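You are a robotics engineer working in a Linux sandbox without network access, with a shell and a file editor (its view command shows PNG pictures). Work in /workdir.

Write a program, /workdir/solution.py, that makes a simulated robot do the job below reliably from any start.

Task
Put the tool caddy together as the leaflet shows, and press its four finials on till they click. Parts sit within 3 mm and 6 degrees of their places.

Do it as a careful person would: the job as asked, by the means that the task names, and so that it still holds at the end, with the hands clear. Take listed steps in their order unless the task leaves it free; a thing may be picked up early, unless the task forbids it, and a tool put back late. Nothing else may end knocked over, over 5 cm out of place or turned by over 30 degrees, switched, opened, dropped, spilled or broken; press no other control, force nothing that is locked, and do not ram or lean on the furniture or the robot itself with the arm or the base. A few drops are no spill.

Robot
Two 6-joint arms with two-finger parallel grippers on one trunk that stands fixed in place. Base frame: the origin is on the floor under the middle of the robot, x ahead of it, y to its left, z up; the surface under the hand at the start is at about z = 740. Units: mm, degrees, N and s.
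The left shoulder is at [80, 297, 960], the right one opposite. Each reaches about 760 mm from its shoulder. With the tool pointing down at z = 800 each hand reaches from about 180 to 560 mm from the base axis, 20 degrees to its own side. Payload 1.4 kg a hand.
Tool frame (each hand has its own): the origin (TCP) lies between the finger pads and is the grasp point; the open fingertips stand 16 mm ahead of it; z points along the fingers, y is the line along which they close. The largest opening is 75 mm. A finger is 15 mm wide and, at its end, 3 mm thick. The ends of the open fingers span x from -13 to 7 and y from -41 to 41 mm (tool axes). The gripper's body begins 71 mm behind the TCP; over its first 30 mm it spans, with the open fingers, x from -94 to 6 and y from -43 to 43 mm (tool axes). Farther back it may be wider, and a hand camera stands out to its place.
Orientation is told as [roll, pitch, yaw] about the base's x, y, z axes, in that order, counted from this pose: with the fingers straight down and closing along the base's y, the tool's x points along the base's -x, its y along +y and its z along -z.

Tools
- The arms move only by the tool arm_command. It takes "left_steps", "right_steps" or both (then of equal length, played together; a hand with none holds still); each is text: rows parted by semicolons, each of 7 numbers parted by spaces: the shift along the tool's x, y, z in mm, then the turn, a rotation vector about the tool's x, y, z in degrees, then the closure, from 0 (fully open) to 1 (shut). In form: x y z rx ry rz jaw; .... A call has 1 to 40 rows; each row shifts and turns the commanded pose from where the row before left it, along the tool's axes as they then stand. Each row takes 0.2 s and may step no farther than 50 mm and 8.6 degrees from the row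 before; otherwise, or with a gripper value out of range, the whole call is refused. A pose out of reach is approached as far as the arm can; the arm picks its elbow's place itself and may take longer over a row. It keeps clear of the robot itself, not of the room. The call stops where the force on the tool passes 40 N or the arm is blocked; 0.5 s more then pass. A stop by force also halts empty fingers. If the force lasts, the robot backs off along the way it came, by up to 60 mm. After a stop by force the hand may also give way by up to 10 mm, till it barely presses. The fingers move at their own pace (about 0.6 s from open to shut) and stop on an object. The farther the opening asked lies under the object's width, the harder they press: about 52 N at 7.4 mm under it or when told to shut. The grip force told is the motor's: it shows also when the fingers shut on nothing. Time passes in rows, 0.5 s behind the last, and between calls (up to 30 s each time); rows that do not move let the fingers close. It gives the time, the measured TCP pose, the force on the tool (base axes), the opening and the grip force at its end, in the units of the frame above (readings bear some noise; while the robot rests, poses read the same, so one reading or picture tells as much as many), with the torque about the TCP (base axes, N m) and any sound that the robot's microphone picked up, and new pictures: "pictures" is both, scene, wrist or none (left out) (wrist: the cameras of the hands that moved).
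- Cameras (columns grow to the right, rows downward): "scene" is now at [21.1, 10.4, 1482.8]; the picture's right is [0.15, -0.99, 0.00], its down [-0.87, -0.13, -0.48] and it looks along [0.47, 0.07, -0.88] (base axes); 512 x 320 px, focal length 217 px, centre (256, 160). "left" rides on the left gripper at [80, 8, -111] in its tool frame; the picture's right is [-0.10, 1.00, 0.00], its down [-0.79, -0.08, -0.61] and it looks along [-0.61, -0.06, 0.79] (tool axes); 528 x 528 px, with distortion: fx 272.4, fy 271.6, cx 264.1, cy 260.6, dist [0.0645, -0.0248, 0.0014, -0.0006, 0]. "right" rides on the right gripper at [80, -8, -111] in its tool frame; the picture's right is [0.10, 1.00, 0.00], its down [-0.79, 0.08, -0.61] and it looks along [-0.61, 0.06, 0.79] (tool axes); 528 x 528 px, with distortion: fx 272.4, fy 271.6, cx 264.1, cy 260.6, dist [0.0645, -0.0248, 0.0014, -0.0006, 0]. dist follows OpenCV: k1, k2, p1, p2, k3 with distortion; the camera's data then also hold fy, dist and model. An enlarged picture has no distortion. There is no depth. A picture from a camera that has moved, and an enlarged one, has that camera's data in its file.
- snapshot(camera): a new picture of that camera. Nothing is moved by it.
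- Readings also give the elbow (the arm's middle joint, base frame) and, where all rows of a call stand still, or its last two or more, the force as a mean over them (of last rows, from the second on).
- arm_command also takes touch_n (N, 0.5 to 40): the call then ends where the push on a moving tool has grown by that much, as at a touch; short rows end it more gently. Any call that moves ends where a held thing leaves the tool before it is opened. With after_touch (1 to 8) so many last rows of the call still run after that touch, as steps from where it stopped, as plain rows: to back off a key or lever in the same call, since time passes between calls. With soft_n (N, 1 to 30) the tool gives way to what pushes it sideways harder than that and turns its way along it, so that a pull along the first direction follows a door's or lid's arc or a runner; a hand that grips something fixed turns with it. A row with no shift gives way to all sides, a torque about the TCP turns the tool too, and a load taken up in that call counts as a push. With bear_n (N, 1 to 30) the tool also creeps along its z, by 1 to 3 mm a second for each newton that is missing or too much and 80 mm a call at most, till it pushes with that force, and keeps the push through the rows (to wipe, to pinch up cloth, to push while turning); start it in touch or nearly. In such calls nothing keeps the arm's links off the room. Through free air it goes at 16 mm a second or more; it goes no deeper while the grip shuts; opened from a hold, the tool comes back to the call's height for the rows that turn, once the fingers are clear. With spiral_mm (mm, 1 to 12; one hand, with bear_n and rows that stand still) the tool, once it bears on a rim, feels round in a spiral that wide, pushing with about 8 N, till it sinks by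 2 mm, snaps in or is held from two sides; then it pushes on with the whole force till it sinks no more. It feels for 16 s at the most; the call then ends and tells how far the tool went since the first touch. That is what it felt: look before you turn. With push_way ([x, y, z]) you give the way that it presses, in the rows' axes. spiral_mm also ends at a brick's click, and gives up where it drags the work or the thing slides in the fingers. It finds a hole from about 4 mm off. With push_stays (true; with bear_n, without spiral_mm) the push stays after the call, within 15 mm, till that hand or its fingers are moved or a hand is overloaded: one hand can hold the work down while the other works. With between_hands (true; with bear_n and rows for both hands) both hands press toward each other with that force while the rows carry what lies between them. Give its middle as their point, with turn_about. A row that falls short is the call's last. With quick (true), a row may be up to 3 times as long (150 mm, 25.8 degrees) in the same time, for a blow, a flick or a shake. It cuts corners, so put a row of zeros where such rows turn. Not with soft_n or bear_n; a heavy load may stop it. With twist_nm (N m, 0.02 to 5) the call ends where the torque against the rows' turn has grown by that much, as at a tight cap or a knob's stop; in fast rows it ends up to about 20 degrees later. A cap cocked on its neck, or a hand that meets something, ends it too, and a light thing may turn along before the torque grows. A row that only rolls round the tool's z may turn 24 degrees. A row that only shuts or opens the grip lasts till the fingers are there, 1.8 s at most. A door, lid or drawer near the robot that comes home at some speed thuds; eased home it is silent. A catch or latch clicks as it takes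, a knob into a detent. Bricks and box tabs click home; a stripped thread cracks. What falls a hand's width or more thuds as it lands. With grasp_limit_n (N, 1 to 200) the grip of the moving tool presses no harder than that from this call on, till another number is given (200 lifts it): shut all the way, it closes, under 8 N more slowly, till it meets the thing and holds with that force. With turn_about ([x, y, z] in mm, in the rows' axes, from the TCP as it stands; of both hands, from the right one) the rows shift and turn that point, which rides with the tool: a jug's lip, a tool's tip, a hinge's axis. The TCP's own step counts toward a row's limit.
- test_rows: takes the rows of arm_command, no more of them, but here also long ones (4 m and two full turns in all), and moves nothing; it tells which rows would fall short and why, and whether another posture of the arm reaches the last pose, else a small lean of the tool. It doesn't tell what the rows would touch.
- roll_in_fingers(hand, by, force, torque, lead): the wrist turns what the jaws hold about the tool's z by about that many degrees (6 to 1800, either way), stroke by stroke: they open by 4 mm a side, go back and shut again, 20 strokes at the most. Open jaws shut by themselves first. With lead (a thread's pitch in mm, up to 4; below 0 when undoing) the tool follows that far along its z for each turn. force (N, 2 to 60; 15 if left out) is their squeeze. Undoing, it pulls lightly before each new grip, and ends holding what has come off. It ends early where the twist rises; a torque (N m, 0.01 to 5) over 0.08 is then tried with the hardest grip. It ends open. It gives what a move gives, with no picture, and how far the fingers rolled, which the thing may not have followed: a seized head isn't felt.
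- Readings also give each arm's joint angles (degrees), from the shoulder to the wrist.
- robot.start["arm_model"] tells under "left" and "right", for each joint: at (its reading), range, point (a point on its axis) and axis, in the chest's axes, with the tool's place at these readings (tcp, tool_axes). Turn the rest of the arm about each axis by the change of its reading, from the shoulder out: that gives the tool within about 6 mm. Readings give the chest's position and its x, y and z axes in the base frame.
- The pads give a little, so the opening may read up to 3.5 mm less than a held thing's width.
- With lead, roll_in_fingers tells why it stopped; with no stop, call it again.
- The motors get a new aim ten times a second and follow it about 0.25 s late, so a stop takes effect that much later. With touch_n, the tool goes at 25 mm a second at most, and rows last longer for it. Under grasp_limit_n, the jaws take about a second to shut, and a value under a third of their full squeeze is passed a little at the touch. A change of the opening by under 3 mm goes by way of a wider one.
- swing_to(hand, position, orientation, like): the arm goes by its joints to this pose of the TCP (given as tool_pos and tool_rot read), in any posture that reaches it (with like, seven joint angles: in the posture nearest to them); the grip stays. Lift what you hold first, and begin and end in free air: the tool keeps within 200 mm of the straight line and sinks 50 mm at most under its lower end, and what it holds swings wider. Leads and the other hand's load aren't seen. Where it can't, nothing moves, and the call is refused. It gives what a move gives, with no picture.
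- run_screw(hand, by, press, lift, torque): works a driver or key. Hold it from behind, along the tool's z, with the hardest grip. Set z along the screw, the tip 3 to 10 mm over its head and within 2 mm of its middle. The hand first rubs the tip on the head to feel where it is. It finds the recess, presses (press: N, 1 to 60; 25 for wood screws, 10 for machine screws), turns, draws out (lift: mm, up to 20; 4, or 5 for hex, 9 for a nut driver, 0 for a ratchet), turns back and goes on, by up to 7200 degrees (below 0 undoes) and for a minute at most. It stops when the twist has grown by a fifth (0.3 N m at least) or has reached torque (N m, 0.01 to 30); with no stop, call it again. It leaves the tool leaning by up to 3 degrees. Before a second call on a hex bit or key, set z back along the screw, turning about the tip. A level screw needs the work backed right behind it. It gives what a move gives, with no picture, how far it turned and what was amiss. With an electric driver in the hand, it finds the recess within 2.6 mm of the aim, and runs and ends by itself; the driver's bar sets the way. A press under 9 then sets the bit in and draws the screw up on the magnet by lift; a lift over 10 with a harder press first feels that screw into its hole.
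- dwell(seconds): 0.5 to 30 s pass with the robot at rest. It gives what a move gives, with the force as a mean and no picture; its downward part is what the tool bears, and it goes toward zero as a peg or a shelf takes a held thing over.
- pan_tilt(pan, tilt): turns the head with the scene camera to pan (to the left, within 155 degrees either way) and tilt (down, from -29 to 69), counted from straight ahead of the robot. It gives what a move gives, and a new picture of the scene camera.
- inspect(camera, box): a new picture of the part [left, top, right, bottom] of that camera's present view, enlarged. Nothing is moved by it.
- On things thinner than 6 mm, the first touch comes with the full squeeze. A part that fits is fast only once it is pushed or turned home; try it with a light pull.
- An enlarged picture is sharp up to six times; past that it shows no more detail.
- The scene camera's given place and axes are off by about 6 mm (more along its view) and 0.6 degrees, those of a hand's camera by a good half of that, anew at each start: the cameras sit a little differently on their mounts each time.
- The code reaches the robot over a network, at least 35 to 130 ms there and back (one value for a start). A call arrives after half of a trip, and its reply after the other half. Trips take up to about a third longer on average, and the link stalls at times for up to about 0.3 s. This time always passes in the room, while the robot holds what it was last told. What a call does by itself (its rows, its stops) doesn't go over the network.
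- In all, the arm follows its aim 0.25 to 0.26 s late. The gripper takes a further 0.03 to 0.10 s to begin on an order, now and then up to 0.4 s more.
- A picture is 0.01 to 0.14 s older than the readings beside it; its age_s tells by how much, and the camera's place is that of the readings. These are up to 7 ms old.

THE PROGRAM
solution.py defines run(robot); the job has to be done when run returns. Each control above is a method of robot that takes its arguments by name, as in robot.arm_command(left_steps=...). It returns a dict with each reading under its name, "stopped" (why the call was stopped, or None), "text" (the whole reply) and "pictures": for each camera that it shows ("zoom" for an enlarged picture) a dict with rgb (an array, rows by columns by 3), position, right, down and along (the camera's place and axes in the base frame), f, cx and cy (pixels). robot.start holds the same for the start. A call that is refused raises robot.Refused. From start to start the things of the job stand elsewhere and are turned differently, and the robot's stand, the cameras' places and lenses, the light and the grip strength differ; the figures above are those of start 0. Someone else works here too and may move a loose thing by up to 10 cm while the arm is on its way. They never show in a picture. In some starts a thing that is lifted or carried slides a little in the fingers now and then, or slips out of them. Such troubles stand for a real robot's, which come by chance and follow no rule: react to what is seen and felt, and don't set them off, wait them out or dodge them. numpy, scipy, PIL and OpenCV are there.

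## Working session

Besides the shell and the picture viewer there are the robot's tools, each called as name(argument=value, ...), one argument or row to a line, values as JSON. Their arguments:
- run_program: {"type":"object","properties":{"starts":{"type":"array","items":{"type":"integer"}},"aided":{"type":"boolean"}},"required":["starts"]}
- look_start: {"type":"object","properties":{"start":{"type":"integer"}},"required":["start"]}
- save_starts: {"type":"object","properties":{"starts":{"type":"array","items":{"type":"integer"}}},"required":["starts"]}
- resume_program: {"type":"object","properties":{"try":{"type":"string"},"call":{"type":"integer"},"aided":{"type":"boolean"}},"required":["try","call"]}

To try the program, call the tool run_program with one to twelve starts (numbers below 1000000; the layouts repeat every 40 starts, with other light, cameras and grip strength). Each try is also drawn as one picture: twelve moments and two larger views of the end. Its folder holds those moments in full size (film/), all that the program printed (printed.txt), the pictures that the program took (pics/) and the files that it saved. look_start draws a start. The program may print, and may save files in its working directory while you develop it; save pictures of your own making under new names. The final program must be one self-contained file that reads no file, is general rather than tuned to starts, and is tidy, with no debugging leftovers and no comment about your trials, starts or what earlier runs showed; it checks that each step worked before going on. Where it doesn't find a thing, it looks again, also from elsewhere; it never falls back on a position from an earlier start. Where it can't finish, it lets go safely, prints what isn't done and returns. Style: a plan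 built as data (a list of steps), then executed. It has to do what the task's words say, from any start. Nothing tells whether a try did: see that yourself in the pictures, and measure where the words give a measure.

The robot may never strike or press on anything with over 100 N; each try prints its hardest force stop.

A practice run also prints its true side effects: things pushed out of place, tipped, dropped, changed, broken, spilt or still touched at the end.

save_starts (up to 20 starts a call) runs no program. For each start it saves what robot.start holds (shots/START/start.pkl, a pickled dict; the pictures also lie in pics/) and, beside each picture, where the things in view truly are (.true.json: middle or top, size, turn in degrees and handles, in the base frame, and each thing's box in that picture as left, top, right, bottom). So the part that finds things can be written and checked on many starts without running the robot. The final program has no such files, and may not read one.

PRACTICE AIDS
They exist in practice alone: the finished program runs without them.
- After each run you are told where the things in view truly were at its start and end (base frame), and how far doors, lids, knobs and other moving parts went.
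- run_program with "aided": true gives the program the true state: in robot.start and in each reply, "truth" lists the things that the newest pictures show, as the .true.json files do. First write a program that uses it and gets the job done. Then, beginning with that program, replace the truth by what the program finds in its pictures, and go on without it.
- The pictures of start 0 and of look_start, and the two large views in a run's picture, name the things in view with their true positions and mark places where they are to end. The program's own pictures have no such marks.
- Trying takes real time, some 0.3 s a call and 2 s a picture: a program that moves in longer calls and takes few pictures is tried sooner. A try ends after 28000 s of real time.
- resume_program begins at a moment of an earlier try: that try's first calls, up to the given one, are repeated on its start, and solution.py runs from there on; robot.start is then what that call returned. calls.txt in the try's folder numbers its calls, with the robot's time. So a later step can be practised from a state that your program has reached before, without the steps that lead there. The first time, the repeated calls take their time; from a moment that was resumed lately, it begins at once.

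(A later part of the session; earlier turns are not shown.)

```bash
cd /workdir && ls && wc -l src/*.py && cat src/a_math.py src/b_shapes.py src/e_arm.py src/f_ground.py src/g_kinds.py
```

```text
__pycache__
build.sh
cal
dev
lay.py
lg.sh
pics
runs
shots
solution.py
src
src_024
start0
  111 src/a_math.py
  165 src/b_shapes.py
  238 src/c_vision.py
  109 src/d_belief.py
  237 src/e_arm.py
   97 src/f_ground.py
   87 src/g_kinds.py
  234 src/h_bench.py
  137 src/i_choice.py
  127 src/j_room.py
  252 src/k_hands.py
  137 src/z_run.py
 1931 total
import contextlib
import dataclasses
import functools
import itertools

import cv2
import numpy as np
from scipy.spatial import ConvexHull, cKDTree
from scipy.spatial.transform import Rotation

# ----------------------------------------------------------------------------
# Poses (4 x 4, mm and degrees) and the arm's kinematics
# ----------------------------------------------------------------------------

TABLE_Z = 740.0
DOWN = np.diag([-1.0, 1.0, -1.0])
SIDE = {"left": 1, "right": -1}
JOINT_LOW = np.array([-148.0, -88.0, 20.0, -88.0, 2.0, -118.0])
JOINT_HIGH = np.array([173.0, 118.0, 175.0, 88.0, 178.0, 118.0])
UPPER_ARM, FOREARM, WRIST_LINK = 264.0, np.array([245.0, 0.0, 60.0]), 74.0
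TCP_FROM_WRIST = np.array([44.0, 0.0, 166.3])
inv = np.linalg.inv
norm = np.linalg.norm


def turn(vector):
    return cv2.Rodrigues(np.radians(np.asarray(vector, float)))[0]


def turn_of(matrix):
    return Rotation.from_matrix(matrix[:3, :3]).as_rotvec(degrees=True)


def pose(place=(0, 0, 0), axes=np.eye(3)):
    result = np.eye(4)
    result[:3, :3], result[:3, 3] = axes, place
    return result


def shift(x=0.0, y=0.0, z=0.0):
    return pose((x, y, z))


def flat(x, y, z, yaw):
    return pose((x, y, z), turn((0, 0, yaw)))


def spin(x=0.0, y=0.0, z=0.0):
    return pose(axes=turn((x, y, z)))


def yaw_of(frame):
    return np.degrees(np.arctan2(frame[1, 0] - frame[0, 1], frame[0, 0] + frame[1, 1]))


def tilt_of(frame):
    return np.degrees(np.arccos(np.clip(frame[2, 2], -1, 1)))


def wrap(angle, period=360.0):
    return (angle + period / 2) % period - period / 2


def carry(frame, points):
    return np.asarray(points, float) @ frame[:3, :3].T + frame[:3, 3]


def blend(start, end, share):
    twist = turn_of(start[:3, :3].T @ end[:3, :3])
    return pose(start[:3, 3] + share * (end[:3, 3] - start[:3, 3]), start[:3, :3] @ turn(share * twist))


def tool_pose(place, roll_pitch_yaw=(0, 0, 0)):
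    return pose(place, Rotation.from_euler("xyz", roll_pitch_yaw, degrees=True).as_matrix() @ DOWN)


def joint_frames(arm, q):
    """The frames behind each of the six joints, and the tool's."""
    s = SIDE[arm]
    links = [pose((60, 300 * s, 960), turn((0, 0, -s * q[0]))), pose((20, 0, 0), turn((0, q[1], 0))),
             pose((0, 0, UPPER_ARM), turn((0, q[2] - 90, 0))), pose(FOREARM, turn((0, q[3] - 90, 0))),
             pose((0, 0, -WRIST_LINK), turn((s * (q[4] - 90), 0, 0))), spin(z=s * q[5]),
             pose(DOWN @ TCP_FROM_WRIST, DOWN)]
    return list(itertools.accumulate(links, np.matmul))


def forward(arm, q):
    return joint_frames(arm, q)[-1]


def inverse(arm, tool, longest=2000.0):
    """Joint angles for one tool pose or many, elbow up; a pose is drawn in till the arm is at most `longest`."""
    s = SIDE[arm]
    x, y, z = np.moveaxis(tool[..., :3, 3] - tool[..., :3, :3] @ TCP_FROM_WRIST - (60, 300 * s, 960), -1, 0)
    azimuth = np.arctan2(y, x)
    cos, sin = np.cos(azimuth), np.sin(azimuth)
    across = [cos * tool[..., 1, k] - sin * tool[..., 0, k] for k in range(3)]
    pitch = np.arctan2(-cos * tool[..., 0, 2] - sin * tool[..., 1, 2], -tool[..., 2, 2])
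    roll, yaw = np.arcsin(np.clip(across[2], -1, 1)), np.arctan2(-across[0], across[1])
    out, up = np.hypot(x, y) - 20 + WRIST_LINK * np.sin(pitch), z + WRIST_LINK * np.cos(pitch)
    out = np.minimum(out, np.sqrt(np.maximum(longest ** 2 - up ** 2, 0)))
    a, b, c = UPPER_ARM, norm(FOREARM), np.hypot(out, up)
    q2 = np.arctan2(out, up) - np.arccos(np.clip((a * a + c * c - b * b) / (2 * a * c), -1, 1))
    q3 = np.arccos(np.clip((c * c - a * a - b * b) / (2 * a * b), -1, 1)) + np.arctan2(FOREARM[2], FOREARM[0])
    return np.degrees(np.stack([-s * azimuth, q2, q3, pitch + np.pi - q2 - q3, np.pi / 2 + s * roll, s * yaw], -1))


def joint_room(q):
    """Degrees left to the nearest joint limit; 2 mm that the arm can still stretch count as one."""
    length = (UPPER_ARM + norm(FOREARM)) * np.cos(np.radians(q[..., 2] - 13.8) / 2)
    return np.minimum(np.minimum(q - JOINT_LOW, JOINT_HIGH - q).min(-1), (512 - length) / 2)
# ----------------------------------------------------------------------------
# The shapes of the parts
# ----------------------------------------------------------------------------

POST_X, POST_Y, SLOT_X = 83.0, 53.0, 28.0


class Shape:
    """A rigid thing: convex blocks that hide what lies behind them, and edges to look for."""

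    def __init__(self, blocks, edges=(), rounds=(), halo=0.0):
        self.blocks = [np.array(block, float) for block in blocks]
        hulls = [ConvexHull(block) for block in self.blocks]
        planes = [np.unique(hull.equations.round(6), axis=0) for hull in hulls]
        most = max(map(len, planes))
        planes = np.array([p[np.arange(most) % len(p)] for p in planes])
        self.normals, self.offsets, self.halo = planes[..., :3], -planes[..., 3], halo
        self.edges = np.array(edges, float).reshape(-1, 2, 3)
        self.rounds = rounds
        self.corners = np.concatenate(self.blocks)
        self.middle = (self.corners.min(0) + self.corners.max(0)) / 2
        self.radius = norm(self.corners - self.middle, axis=1).max()
        wire = np.concatenate([np.linspace(a, b, int(norm(b - a) / (6 + self.radius / 25)) + 2)
                               for hull in hulls for face in hull.simplices for a, b in loop(hull.points[face])])
        self.wire = wire[np.unique((wire / 4).round(), axis=0, return_index=True)[1]]

    def distance(self, points):
        """How far points (in the shape's own frame) lie outside it, at least."""
        heights = (self.normals.reshape(-1, 3) @ points.T).reshape(self.offsets.shape + (-1,))
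        return (heights - self.offsets[..., None]).max(1).min(0)

    def edges_from(self, eye):
        """The straight edges, and the outlines of the turned pieces (lists of radius, height) seen from the eye."""
        edges = [self.edges]
        for profile in self.rounds:
            points = turned(profile, 48)
            along = points.mean(0) - eye
            across = np.linalg.svd(along[None])[2][1:]
            outline = points[ConvexHull((points - eye) @ across.T / ((points - eye) @ along)[:, None]).vertices]
            kept = [outline[0]]
            for point in outline[1:]:
                if norm(point - kept[-1]) > profile[0][0] / 4:
                    kept.append(point)
            edges.append(loop(kept))
        return np.concatenate(edges)


def box(x0, x1, y0, y1, z0, z1):
    return list(itertools.product((x0, x1), (y0, y1), (z0, z1)))


def rectangle(x0, x1, y0, y1):
    return [(x0, y0), (x1, y0), (x1, y1), (x0, y1)]


def loop(points):
    return list(zip(points, list(points[1:]) + list(points[:1])))


def upright(outline, z0, z1):
    """The edges of an outline in x and y, drawn up along z."""
    low, high = ([(x, y, z) for x, y in outline] for z in (z0, z1))
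    return loop(low) + loop(high) + list(zip(low, high))


def turned(profile, sides):
    angles = np.arange(sides) * 2 * np.pi / sides
    return np.array([(r * np.cos(a), r * np.sin(a), z) for r, z in profile for a in angles])


def make_base():
    """Its origin is the middle of its top."""
    edges = upright(rectangle(-102, 102, -72, 72), -16, 0)
    for x, y in itertools.product((-POST_X, POST_X), (-POST_Y, POST_Y)):
        edges += loop([(a, b, 0) for a, b in rectangle(x - 7.5, x + 7.5, y - 7.5, y + 7.5)])
    for x in (-SLOT_X, SLOT_X):
        edges += loop([(a, b, 0) for a, b in rectangle(x - 3.75, x + 3.75, -50.75, 50.75)])
    return Shape([box(-102, 102, -72, 72, -16, 0)], edges)


def make_post(w=10.95, g=3.65, d=5, h=70, r=4, top=81):
    """Its origin is the middle of its shoulder; the grooves face +x and +y."""
    outline = [(-w, -w), (w, -w), (w, -g), (d, -g), (d, g), (w, g), (w, w), (g, w), (g, d), (-g, d), (-g, w), (-w, w)]
    dowel = [(r, h), (r, top - 1), (r - 1, top)]
    blocks = [box(-w, d, -w, d, 0, h), box(-w, w, -w, -g, 0, h), box(-w, -g, -w, w, 0, h), box(g, w, g, w, 0, h),
              turned(dowel, 8)]
    return Shape(blocks, upright(outline, 0, h), [dowel])


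def make_board(outline, pieces, hole=()):
    """A 6 mm board from its outline and convex pieces in x and z; its origin is the middle of its lower edge."""
    edges = [edge for line in (outline, hole) for y in (-3, 3) for edge in loop([(x, y, z) for x, z in line])]
    edges += [((x, -3, z), (x, 3, z)) for x, z in outline]
    return Shape([[(x, y, z) for x, z in piece for y in (-3, 3)] for piece in pieces], edges)


def mirrored(half):
    return half + [(-x, z) for x, z in half[::-1]]


def make_panel(half, height=69.9):
    return make_board(rectangle(-half, half, 0, height), [rectangle(-half, half, 0, height)])


def make_divider(half=49.4, height=61.8, n=3.65, floor=33, c=1.5):
    side = [(half, 0), (half, height), (n + c, height), (n, height - c)]
    sides = [[(s * x, z) for x, z in side + [(n, 0)]] for s in (1, -1)]
    return make_board(mirrored(side + [(n, floor)]), sides + [rectangle(-n, n, 0, floor)])


def make_handle(half=79, z1=70.3, x2=56.8, z2=110.9, x3=50.2, z3=118.3, x4=38.2, top=122, n=3.75, nz=27, hx=30.5, h0=84.7, h1=105):
    rim = [(half, 0), (half, z1), (x2, z2), (x3, z3), (x4, top)]
    foot = [(SLOT_X - n, 0), (SLOT_X - n, nz), (SLOT_X + n, nz), (SLOT_X + n, 0)]
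    r, middle = (h1 - h0) / 2, (h1 + h0) / 2
    hole = [(hx + r * np.sin(a), middle - r * np.cos(a)) for a in np.linspace(0, np.pi, 7)]
    sides = [[(s * x, z) for x, z in rim[:4] + [(hx + r, z3), (hx + r, 0)]] for s in (1, -1)]
    middles = [rectangle(-hx - r, hx + r, nz, h0), rectangle(-x4, x4, h1, top), rectangle(n - SLOT_X, SLOT_X - n, 0, nz)]
    return make_board(mirrored(foot + rim), sides + middles, mirrored(hole))


def make_rack(half_x, half_y, slots=()):
    """Its origin is the middle of its top."""
    rims = [((-half_x, y + side, 0), (half_x, y + side, 0)) for y in slots for side in (-3.75, 3.75)]
    return Shape([box(-half_x, half_x, -half_y, half_y, -20, 0)],
                 upright(rectangle(-half_x, half_x, -half_y, half_y), -20, 0) + rims)


def make_finial():
    """Its origin is the middle of its foot."""
    bead = [(12.5, 0), (13, 1.5), (13, 7.8), (11, 8.5)]
    dome = [(11 * np.cos(a), 14 + 11 * np.sin(a)) for a in np.radians(np.arange(-30, 90, 12))]
    return Shape([turned(bead, 12) * (0.98, 0.98, 1), turned(dome[::2], 8) * (0.96, 0.96, 1)], (), [bead + dome])


@functools.cache
def make_hand(opening, whole=False):
    """The gripper in the tool's frame; the whole of it has the wrist and the camera too."""
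    tip = [(x, t, 16) for x in (5.5, -6.5) for t in (0, 3)]
    knee = [(x, t, -13) for x in (5.5, -33) for t in (0, 8)]
    heel = [(x, t, -44) for x in (0, -66) for t in (2, 28)]
    root = [(x, t, -71) for x in (0, -90) for t in (2, 32)]
    fingers = [[(x, s * (opening / 2 + t), z) for x, t, z in a + b]
               for s in (1, -1) for a, b in ((tip, knee), (knee, heel), (heel, root))]
    rest = [box(-80, -8, -40, 40, -250, -101), box(-8, 103, -26, 26, -150, -102)] if whole else []
    return Shape(fingers + [box(-94, 6, -50, 50, -101, -64)] + rest, halo=0.8)


def make_open_fingers():
    """The edges of the open fingers that the hand's own camera sees."""
    lines = [[(5.23, 2.95, 14.78), (5.48, 7.84, -13.33), (-0.46, 27.95, -44.22)], [(5.23, -0.3, 15.18), (5.23, 3.25, 15.18)],
             [(-6.74, 0, 13.64), (-18.0, 0, 1.23), (-57.22, 3.3, -37.65)]]
    lines = [[(x, s * (37.5 + t), z) for x, t, z in line] for line in lines for s in (1, -1)]
    return Shape([box(-94, 6, -50, 50, -101, -64)], [pair for line in lines for pair in zip(line, line[1:])])


def clearance(mine, solids, enough=30.0):
    """The least distance between some solids, each a (shape, pose), and others; `enough` if it is more."""
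    least = enough
    for (a, at_a), (b, at_b) in itertools.product(mine, solids):
        if norm(carry(at_a, a.middle) - carry(at_b, b.middle)) < a.radius + b.radius + least:
            between = inv(at_b) @ at_a
            for shape, points in ((b, carry(between, a.wire)), (a, carry(inv(between), b.wire))):
                points = points[norm(points - shape.middle, axis=1) < shape.radius + least]
                least = min(least, shape.distance(points).min()) if len(points) else least
    return least
# ----------------------------------------------------------------------------
# One arm: soft joints with friction, and readings that are somewhat off
# ----------------------------------------------------------------------------

FRICTION = np.array([0.45, 1.6, 1.1, 0.9, 0.8, 0.8])
STIFFNESS = np.array([1.4, 1.4, 1.4, 0.175, 0.175, 0.175])
JOINT_DOUBT = np.array([0.5, 0.3, 0.3, 2.6, 1.8, 2.4])
SAG = np.array([[0, 0, 0, 0], [0.24, 0.15, -0.05, 0], [0, 0.56, -0.17, 0], [0, 0, -0.39, 0], [0, 0, 0, -0.18], [0, 0, 0, 0]])
PLAY = np.array([0.15, 0.12, 0.12, 0.13, 0.14, 0.14])
ROW_MM, ROW_DEG, MOST_ROWS = 48.0, 8.3, 40
MOST_STRAIN, TOUCH_N = 25.0, 4.5
CLEAR_VIEW = np.array([-0.34, 0.0, 0.94])
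WIDEST = 75.0
HAND_POINTS = np.array(box(-94, 6, -50, 50, -101, -64) + box(-90, 0, -45, 45, -220, -220) + box(103, 103, -24, 24, -135, -120)
                       + [(x, side * y, z) for side in (1, -1) for x, y, z in (
                           (6, 31, 16), (6, 31, -24), (-33, 31, -13), (-50, 41, -28), (-66, 51, -44),
                           (80, 24, -105), (92, 24, -105), (50, 0, -70), (25, 0, -35))])


class Trouble(Exception):
    """A step did not go as meant."""


class Arm:
    """Joint angles here are the motors' (`q` as read, `aim` as commanded); tool poses are true ones."""

    def __init__(self, robot, belief, name):
        self.robot, self.belief, self.name = robot, belief, name
        self.q = self.aim = inverse(name, self.read_pose(robot.start))
        self.lags, self.way = np.array([FRICTION, -FRICTION]), np.ones(6)
        self.gap, self.clicked, self.adrift, self.sides = WIDEST, False, False, (-400.0, 400.0)
        belief.start((name, "offset"), JOINT_DOUBT)
        belief.start((name, "play"), PLAY)
        belief.start((name, "foot"), (1.2, 1.4, 1.2, 0.18, 0.3), (1.5, 0.0, -1.0, 0.0, -0.78))
        usual = inverse(name, tool_pose((400, 300 * SIDE[name], 850)))
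        self.levers = np.array([(forward(name, usual + unit) - forward(name, usual - unit))[:3, 3] / 2 for unit in np.eye(6)])
        self.camera, self.lens = Body(belief, name), View(robot.start["pictures"][name])
        start = self.read_pose(robot.start)
        seat = pose((80.4, 7.9 * SIDE[name], -110.9), (inv(start) @ self.lens.frame)[:3, :3])
        self.camera.put(self, seat, (3, 3, 3.5, 0.35, 0.35, 0.35))
        self.picture_bias = (self.lens.frame - start @ seat)[:3, 3]
< truncated lines 345-448 >
...re the hand stands."""
        place = np.round(forward(self.name, self.q)[:3, 3], 1)
        angles = np.round(Rotation.from_matrix(forward(self.name, self.q)[:3, :3] @ DOWN).as_euler("xyz", degrees=True), 2)
        self.aim, self.adrift = self.q, False
        with contextlib.suppress(self.robot.Refused):
            self.take(self.robot.swing_to(hand=self.name, position=place.tolist(), orientation=angles.tolist()))
            self.aim = inverse(self.name, tool_pose(place, angles))

    def follow(self, path, gap=None, rest=1, free=True):
        """Goes through joint angles, each aim leading by as much as the joint lags when it turns that way."""
        aims = []
        start = farthest = turned_at = self.q
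        for q in path:
            back = (q - farthest) * self.way < -0.08
            self.way, turned_at = np.where(back, -self.way, self.way), np.where(back, farthest, turned_at)
            farthest = self.way * np.maximum(q * self.way, farthest * self.way)
            aims.append(q + np.where(self.way > 0, *self.lags))
        self.send(aims + aims[-1:] * rest, gap)
        if free:
            error = np.clip(path[-1] - self.q, -0.9, 0.9)
            driven = (np.abs(path[-1] - turned_at) > 0.2) & ((error * self.way > 0) | (np.abs(self.q - start) > 0.06))
            self.lags += 0.55 * error * driven * [self.way > 0, self.way < 0]

    def route(self, *stops):
        """Joint angles, row by row, from where the arm stands through these, easing in and out."""
        stops, sizes = [self.q, *stops], [0.0]
        for a, b in zip(stops, stops[1:]):
            step = inv(forward(self.name, a)) @ forward(self.name, b)
            sizes.append(sizes[-1] + max(norm(step[:3, 3]) / 28, norm(turn_of(step)) / 5.2, np.abs(b - a).max() / 5, 1))
        marks = sizes[-1] * (1 - np.cos(np.linspace(0, np.pi, int(sizes[-1]) + 4))) / 2
        return np.array([np.interp(marks, sizes, joint) for joint in np.transpose(stops)]).T

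    def line(self, start, end, step):
        """Joint angles along a straight line of the tool, slowing down at its end."""
        count = int(max(norm(end[:3, 3] - start[:3, 3]) / step, norm(turn_of(inv(start) @ end)) / 3)) + 1
        shares = np.r_[np.arange(count), count - 0.5, count - 0.15, count] / count
        return [self.joints(blend(start, end, share)) for share in shares]

    def glide(self, tool, step):
        self.follow(self.line(self.frame(), tool, step), free=False)

    def sink_to(self, tool):
        """Glides down to a pose, and on where friction alone leaves it short; tells how far above it the tool ends."""
        extra = np.zeros(6)
        for _ in range(3):
            self.follow([q + extra for q in self.line(self.frame(), tool, 7)], free=False)
            short = self.frame()[2, 3] - tool[2, 3]
            if not 2 < short < 12 or self.load() > TOUCH_N:
                break
            extra += 0.8 * (self.joints(tool) - self.q)
        return short

    def settle(self, tool):
        """Comes down to a nearby pose with every joint turning one way, so that friction acts the same each time."""
        goal = self.joints(tool)
        run = self.joints(shift(z=-4) @ tool) - self.joints(shift(z=4) @ tool)
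        run += np.where(run > -0.02, 0.35, -0.35)
        count = int(norm(self.frame(goal - run)[:3, 3] - self.frame()[:3, 3]) / 12) + 2
        self.follow(np.linspace(self.q, goal - run, count + 1)[1:])
        self.follow([goal - share * run for share in (1, 0.75, 0.5, 0.3, 0.15, 0.05, 0)])

    def rise(self, height, step=12.0):
        """Goes straight up, or as nearly so as the arm reaches."""
        start, height = self.frame(), max(height, 0.0)
        tools = [shift(z=z) @ start for z in np.linspace(0, height, int(height / step) + 2)]
        self.follow([np.clip(self.joints(tool, 510.0), JOINT_LOW + 0.5, JOINT_HIGH - 0.5) for tool in tools], free=False)

    def haul(self, tool_at, length):
        """Drags a load along a way (a pose for each share of it), leading by as much more as the load needs."""
        marks = np.unique(np.minimum(np.r_[0, 8, 16, 26, 40:length + 25:25], length)) / length
        extra = np.zeros(6)
        for a, b in zip(marks, np.r_[marks[1:], 1]):
            self.follow([self.joints(tool_at(share)) + extra for share in np.linspace(a, b, 5)[1:]], rest=0, free=False)
            say('haul', b, self.joints(tool_at(b)) - self.q, (self.frame() - tool_at(b))[:3, 3], self.opening, self.reply[self.name + '_ft_force'])
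            extra += 0.7 * (self.joints(tool_at(b)) - self.q)
            if self.opening < 1:
                raise Trouble("the load has slipped from the fingers")

    def push(self, force, point, rows=5):
        """Bears straight down at a point that rides with the tool."""
        tip = carry(inv(self.frame()), point)
        levers = np.degrees([carry(self.frame(self.q + 0.01 * unit), tip)[2] - point[2] for unit in np.eye(6)]) / 10
        force = min(force, MOST_STRAIN / np.abs(levers / STIFFNESS).max())
        aim = self.q + self.lags.mean(0) - force * levers / STIFFNESS
        self.send(list(np.linspace(self.aim, aim, rows + 1)[1:]) + [aim])
        say('push', force, self.aim - self.q, self.reply[self.name + '_ft_force'], self.reply[self.name + '_ft_torque'], [k + ':' + str(v) for k, v in self.reply.items() if not k.startswith(('left', 'right', 'chest', 'head', 'truth', 'text', 'pictures', 'stopped'))])

    def ease(self):
        """Takes the strain off the joints."""
        self.send(list(np.linspace(self.aim, self.q + self.lags.mean(0), 4)[1:]))

    def grip(self, gap):
        self.send([self.aim], gap)
# ----------------------------------------------------------------------------
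# Finding things roughly, by colour, on a map of the table
# ----------------------------------------------------------------------------

CELL = 2.5
MAP_LOW, MAP_HIGH = np.array([100.0, -650.0]), np.array([900.0, 650.0])


def disc(mm):
    return cv2.getStructuringElement(cv2.MORPH_ELLIPSE, (2 * round(mm / CELL / 2) + 1,) * 2)


def blobs(mask):
    """The connected pieces of a mask as arrays of cells, the largest first."""
    count, labels, stats, _ = cv2.connectedComponentsWithStats(mask.astype(np.uint8))
    return [np.argwhere(labels == k) for k in (1 + np.argsort(-stats[1:, cv2.CC_STAT_AREA]))[:12]]


def filled(size, cells):
    mask = np.zeros(size, np.uint8)
    cv2.fillConvexPoly(mask, cv2.convexHull(np.round(cells[:, ::-1]).astype(np.int32)), 1)
    return mask > 0


class Ground:
    """Pictures from one place, laid onto the plane of the table as hues against the table's own."""

    def __init__(self, views):
        self.eye = views[0].frame[:3, 3]
        self.size = tuple(((MAP_HIGH - MAP_LOW) / CELL).astype(int))
        self.everywhere = points = np.dstack([*self.places(np.indices(self.size).T).T, np.full(self.size, TABLE_Z)])
        hue, self.seen = np.zeros(self.size + (2,), np.float32), np.zeros(self.size, bool)
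        for view in views:
            pixels = view.pixels(points).astype(np.float32)
            inside = view.inside(pixels, -0.5) & ((points - self.eye) @ view.frame[:3, 2] > 50)
            colour = np.log(cv2.remap(cv2.GaussianBlur(view.rgb, (0, 0), 1.0), pixels, None, cv2.INTER_LINEAR,
                                      borderMode=cv2.BORDER_REPLICATE) + 4)
            hue[inside] = (colour[..., [0, 2]] - colour[..., [1]])[inside]
            self.seen |= inside
        own = np.percentile(hue[self.seen], 25, axis=0)
        for _ in range(5):
            own = np.median(hue[self.seen & (norm(hue - own, axis=2) < 0.08)], axis=0)
        self.warmth = (hue - own)[..., 0]
        self.bare = self.seen & (self.warmth < 0.11) & ((hue - own).sum(2) < 0.095)

    @staticmethod
    def places(cells):
        return MAP_LOW + CELL * np.asarray(cells)

    def cells(self, points):
        """Where points show on the map."""
        rays = points - self.eye
        return ((self.eye + rays * (TABLE_Z - self.eye[2]) / np.minimum(rays[:, 2:], -1))[:, :2] - MAP_LOW) / CELL

    def cover(self, solids, grow=0.0):
        mask = np.zeros(self.size, np.uint8)
        for shape, frame in solids:
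            for block in shape.blocks:
                cells = np.clip(np.round(self.cells(carry(frame, block))[:, ::-1]), -5000, 5000)
                cv2.fillConvexPoly(mask, cv2.convexHull(cells.astype(np.int32)), 1)
        return cv2.dilate(mask, disc(grow)) > 0

    def wide(self, mask):
        """The cells of the large pieces of a mask."""
        pieces = blobs(cv2.morphologyEx(mask.astype(np.uint8), cv2.MORPH_OPEN, disc(30)))
        return [cells for cells in pieces if len(cells) * CELL ** 2 > 6000]

    def match(self, solids, near, yaws, unknown):
        """The best (score, pose) for each yaw of a group of solids, drawn as it would look at the place `near`."""
        picture = np.where(self.seen & ~unknown, 1.0 - 2.0 * self.bare, 0.0).astype(np.float32)
        found = []
        for yaw in yaws:
            inside = self.cover([(shape, flat(*near, 0, yaw) @ frame) for shape, frame in solids])
            ring = (cv2.distanceTransform((~inside).astype(np.uint8), cv2.DIST_L2, 3) < 18 / CELL) & ~inside
            centre = np.round((np.asarray(near) - MAP_LOW) / CELL).astype(int)
            span = np.vstack([np.argwhere(ring), centre])
            low, high = span.min(0), span.max(0) + 1
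            pattern = (inside / inside.sum() - ring / ring.sum())[low[0]:high[0], low[1]:high[1]] / 2
            scores = cv2.filter2D(picture, -1, pattern.astype(np.float32), anchor=(centre - low)[::-1].tolist(),
                                  borderType=cv2.BORDER_CONSTANT)
            best = np.unravel_index(scores.argmax(), self.size)
            found.append((scores[best], flat(*self.places(best), 0, yaw)))
        return sorted(found, key=lambda pair: -pair[0])

    def find(self, solids, unknown):
        """The likeliest (score, pose) of a group of solids, first one way round and then the other."""
        guesses = [self.match(solids, (450, y), range(0, 360, 20), unknown)[0] for y in (-280, 0, 280)]
        best = max(guesses, key=lambda pair: pair[0])[1]
        return [self.match(solids, np.clip(best[:2, 3], MAP_LOW + 1, MAP_HIGH - 3),
                           yaw_of(best) + flip + np.arange(-12, 13, 4), unknown)[0] for flip in (0, 180)]

    def finials(self, unknown):
        """The places of the red things of a finial's size."""
        red = cv2.morphologyEx(((self.warmth > 0.75) & ~unknown).astype(np.uint8), cv2.MORPH_OPEN, disc(6))
        shrink = 1 - 12 / (self.eye[2] - TABLE_Z)
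        return [self.eye[:2] + shrink * (self.places(cells.mean(0)) - self.eye[:2])
                for cells in blobs(red) if 110 < len(cells) * (CELL * shrink) ** 2 < 1500]
# ----------------------------------------------------------------------------
# The kit: how each kind of part is gripped, and where the leaflet puts it
# ----------------------------------------------------------------------------

BASE_TOP, RACK_TOP, RACK_PITCH = TABLE_Z + 16, TABLE_Z + 20, 42.0


@dataclasses.dataclass(eq=False)
class Grip:
    """Ways to take hold of something: (tool pose in its frame, cost) pairs, each at any of the turns."""
    ways: list
    turns: tuple
    width: float
    gap: float

    def __post_init__(self):
        self.costs = np.array([cost for _, cost in self.ways])

    def tools(self, frames):
        """The tool poses, by frame, by way and by turn."""
        return frames[..., None, None, :, :] @ np.array([[spin(z=a) @ way for a in self.turns] for way, _ in self.ways])


@dataclasses.dataclass(eq=False)
class Kind:
    """Seats are frames on the base. Heights are over a seat: `entry` is where the part begins to go in."""
    name: str
    shape: Shape
    grip: Grip
    seats: list
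    entry: float
    lift: float
    feet: list
    guide: str = ""


def leaning(x, z, lean):
    """A tool pose with the fingers closing along y, and pointing away from the hand's camera by `lean`."""
    return tool_pose((x, 0, z), (0, -lean, 0))


def by_tips(z, lean):
    """The same, with the lowest corner of the fingertips at height z."""
    return leaning(4 * np.sin(np.radians(lean)), z + 6 * abs(np.sin(np.radians(lean))), lean) @ shift(z=-16)


def board_grip(spots, gap=17):
    leans = {12: 0.0, 0: 0.5, 24: 1.0, -12: 3.0}
    return Grip([(leaning(x, z, lean), cost + more) for (x, z), cost in spots.items() for lean, more in leans.items()],
                (0, 180), 6, gap)


def rib_grip(pitch, depth):
    """The fingertips reach into two neighbouring slots and pinch the wood between them."""
    return Grip([(by_tips(-depth, lean), cost) for lean, cost in ((0, 0), (12, 0.5), (24, 3), (-12, 2))],
                (0, 180), pitch - 7.5, pitch - 3.4)


def ends(half):
    return [(-half, 0, 0), (half, 0, 0)]


CORNERS = [flat(POST_X * x, POST_Y * y, 0, yaw) for x, y, yaw in ((-1, -1, 0), (1, -1, 90), (1, 1, 180), (-1, 1, 270))]
POST = Kind("post", make_post(),
            Grip([(spin(z=yaw) @ leaning(-1, 60, lean), cost) for yaw in (0, 90, 180, 270)
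                  for lean, cost in ((15, 0), (0, 0.5), (30, 1.5), (42, 5.5), (-15, 3))], (0,), 22, 44),
            CORNERS, entry=14, lift=45, feet=[(0, 0, -14)])
DIVIDER = Kind("divider", make_divider(), board_grip({(14, 44): 0}),
               [flat(x, 0, -7, 90) for x in (-SLOT_X, SLOT_X)], entry=7, lift=60, feet=ends(49))
LONG_PANEL = Kind("long panel", make_panel(77.4), board_grip({(-10, 52): 0, (-10, 64): 1.5, (0, 52): 0.5, (0, 64): 2}),
                  [shift(y=y) for y in (-POST_Y, POST_Y)], entry=81, lift=85, feet=ends(77), guide="post")
SHORT_PANEL = Kind("short panel", make_panel(47.4), board_grip({(0, 52): 0, (-10, 52): 0.5, (0, 62): 1.5}),
                   [flat(x, 0, 0, 90) for x in (-POST_X, POST_X)], entry=81, lift=85, feet=ends(47), guide="post")
HANDLE = Kind("handle board", make_handle(), board_grip({(-8, 70): 0, (0, 116): 2}, gap=26),
              [shift()], entry=70, lift=80, feet=ends(79), guide="divider")
FINIAL = Kind("finial", make_finial(),
              Grip([(by_tips(2, lean), cost) for lean, cost in ((10, 0), (0, 0.3), (20, 0.7), (30, 2), (40, 5), (-15, 3), (-30, 6), (-41, 7))],
                   tuple(range(0, 360, 15)), 26, 46),
              [corner @ shift(z=70) for corner in CORNERS], entry=11, lift=35, feet=[(0, 0, 0)], guide="post")

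IN_POST_RACK = [(POST, flat(58 * k - 87, 0, 0, yaw)) for k, yaw in enumerate((0, -90, 90, 0))]
IN_PANEL_RACK = [(kind, shift(0, RACK_PITCH * (k - 3), -14))
                 for k, kind in enumerate([DIVIDER] * 2 + [SHORT_PANEL] * 2 + [LONG_PANEL] * 2 + [HANDLE])]

BASE_RIB, RACK_RIB = rib_grip(2 * SLOT_X, 6.5), rib_grip(RACK_PITCH, 9)
ACROSS_RACK = Grip([(by_tips(-14, lean), cost) for lean, cost in ((0, 0), (15, 0), (30, 2), (-15, 2))], (0, 180), 52, 70)
KINDS = [POST, DIVIDER, LONG_PANEL, SHORT_PANEL, HANDLE, FINIAL]
```

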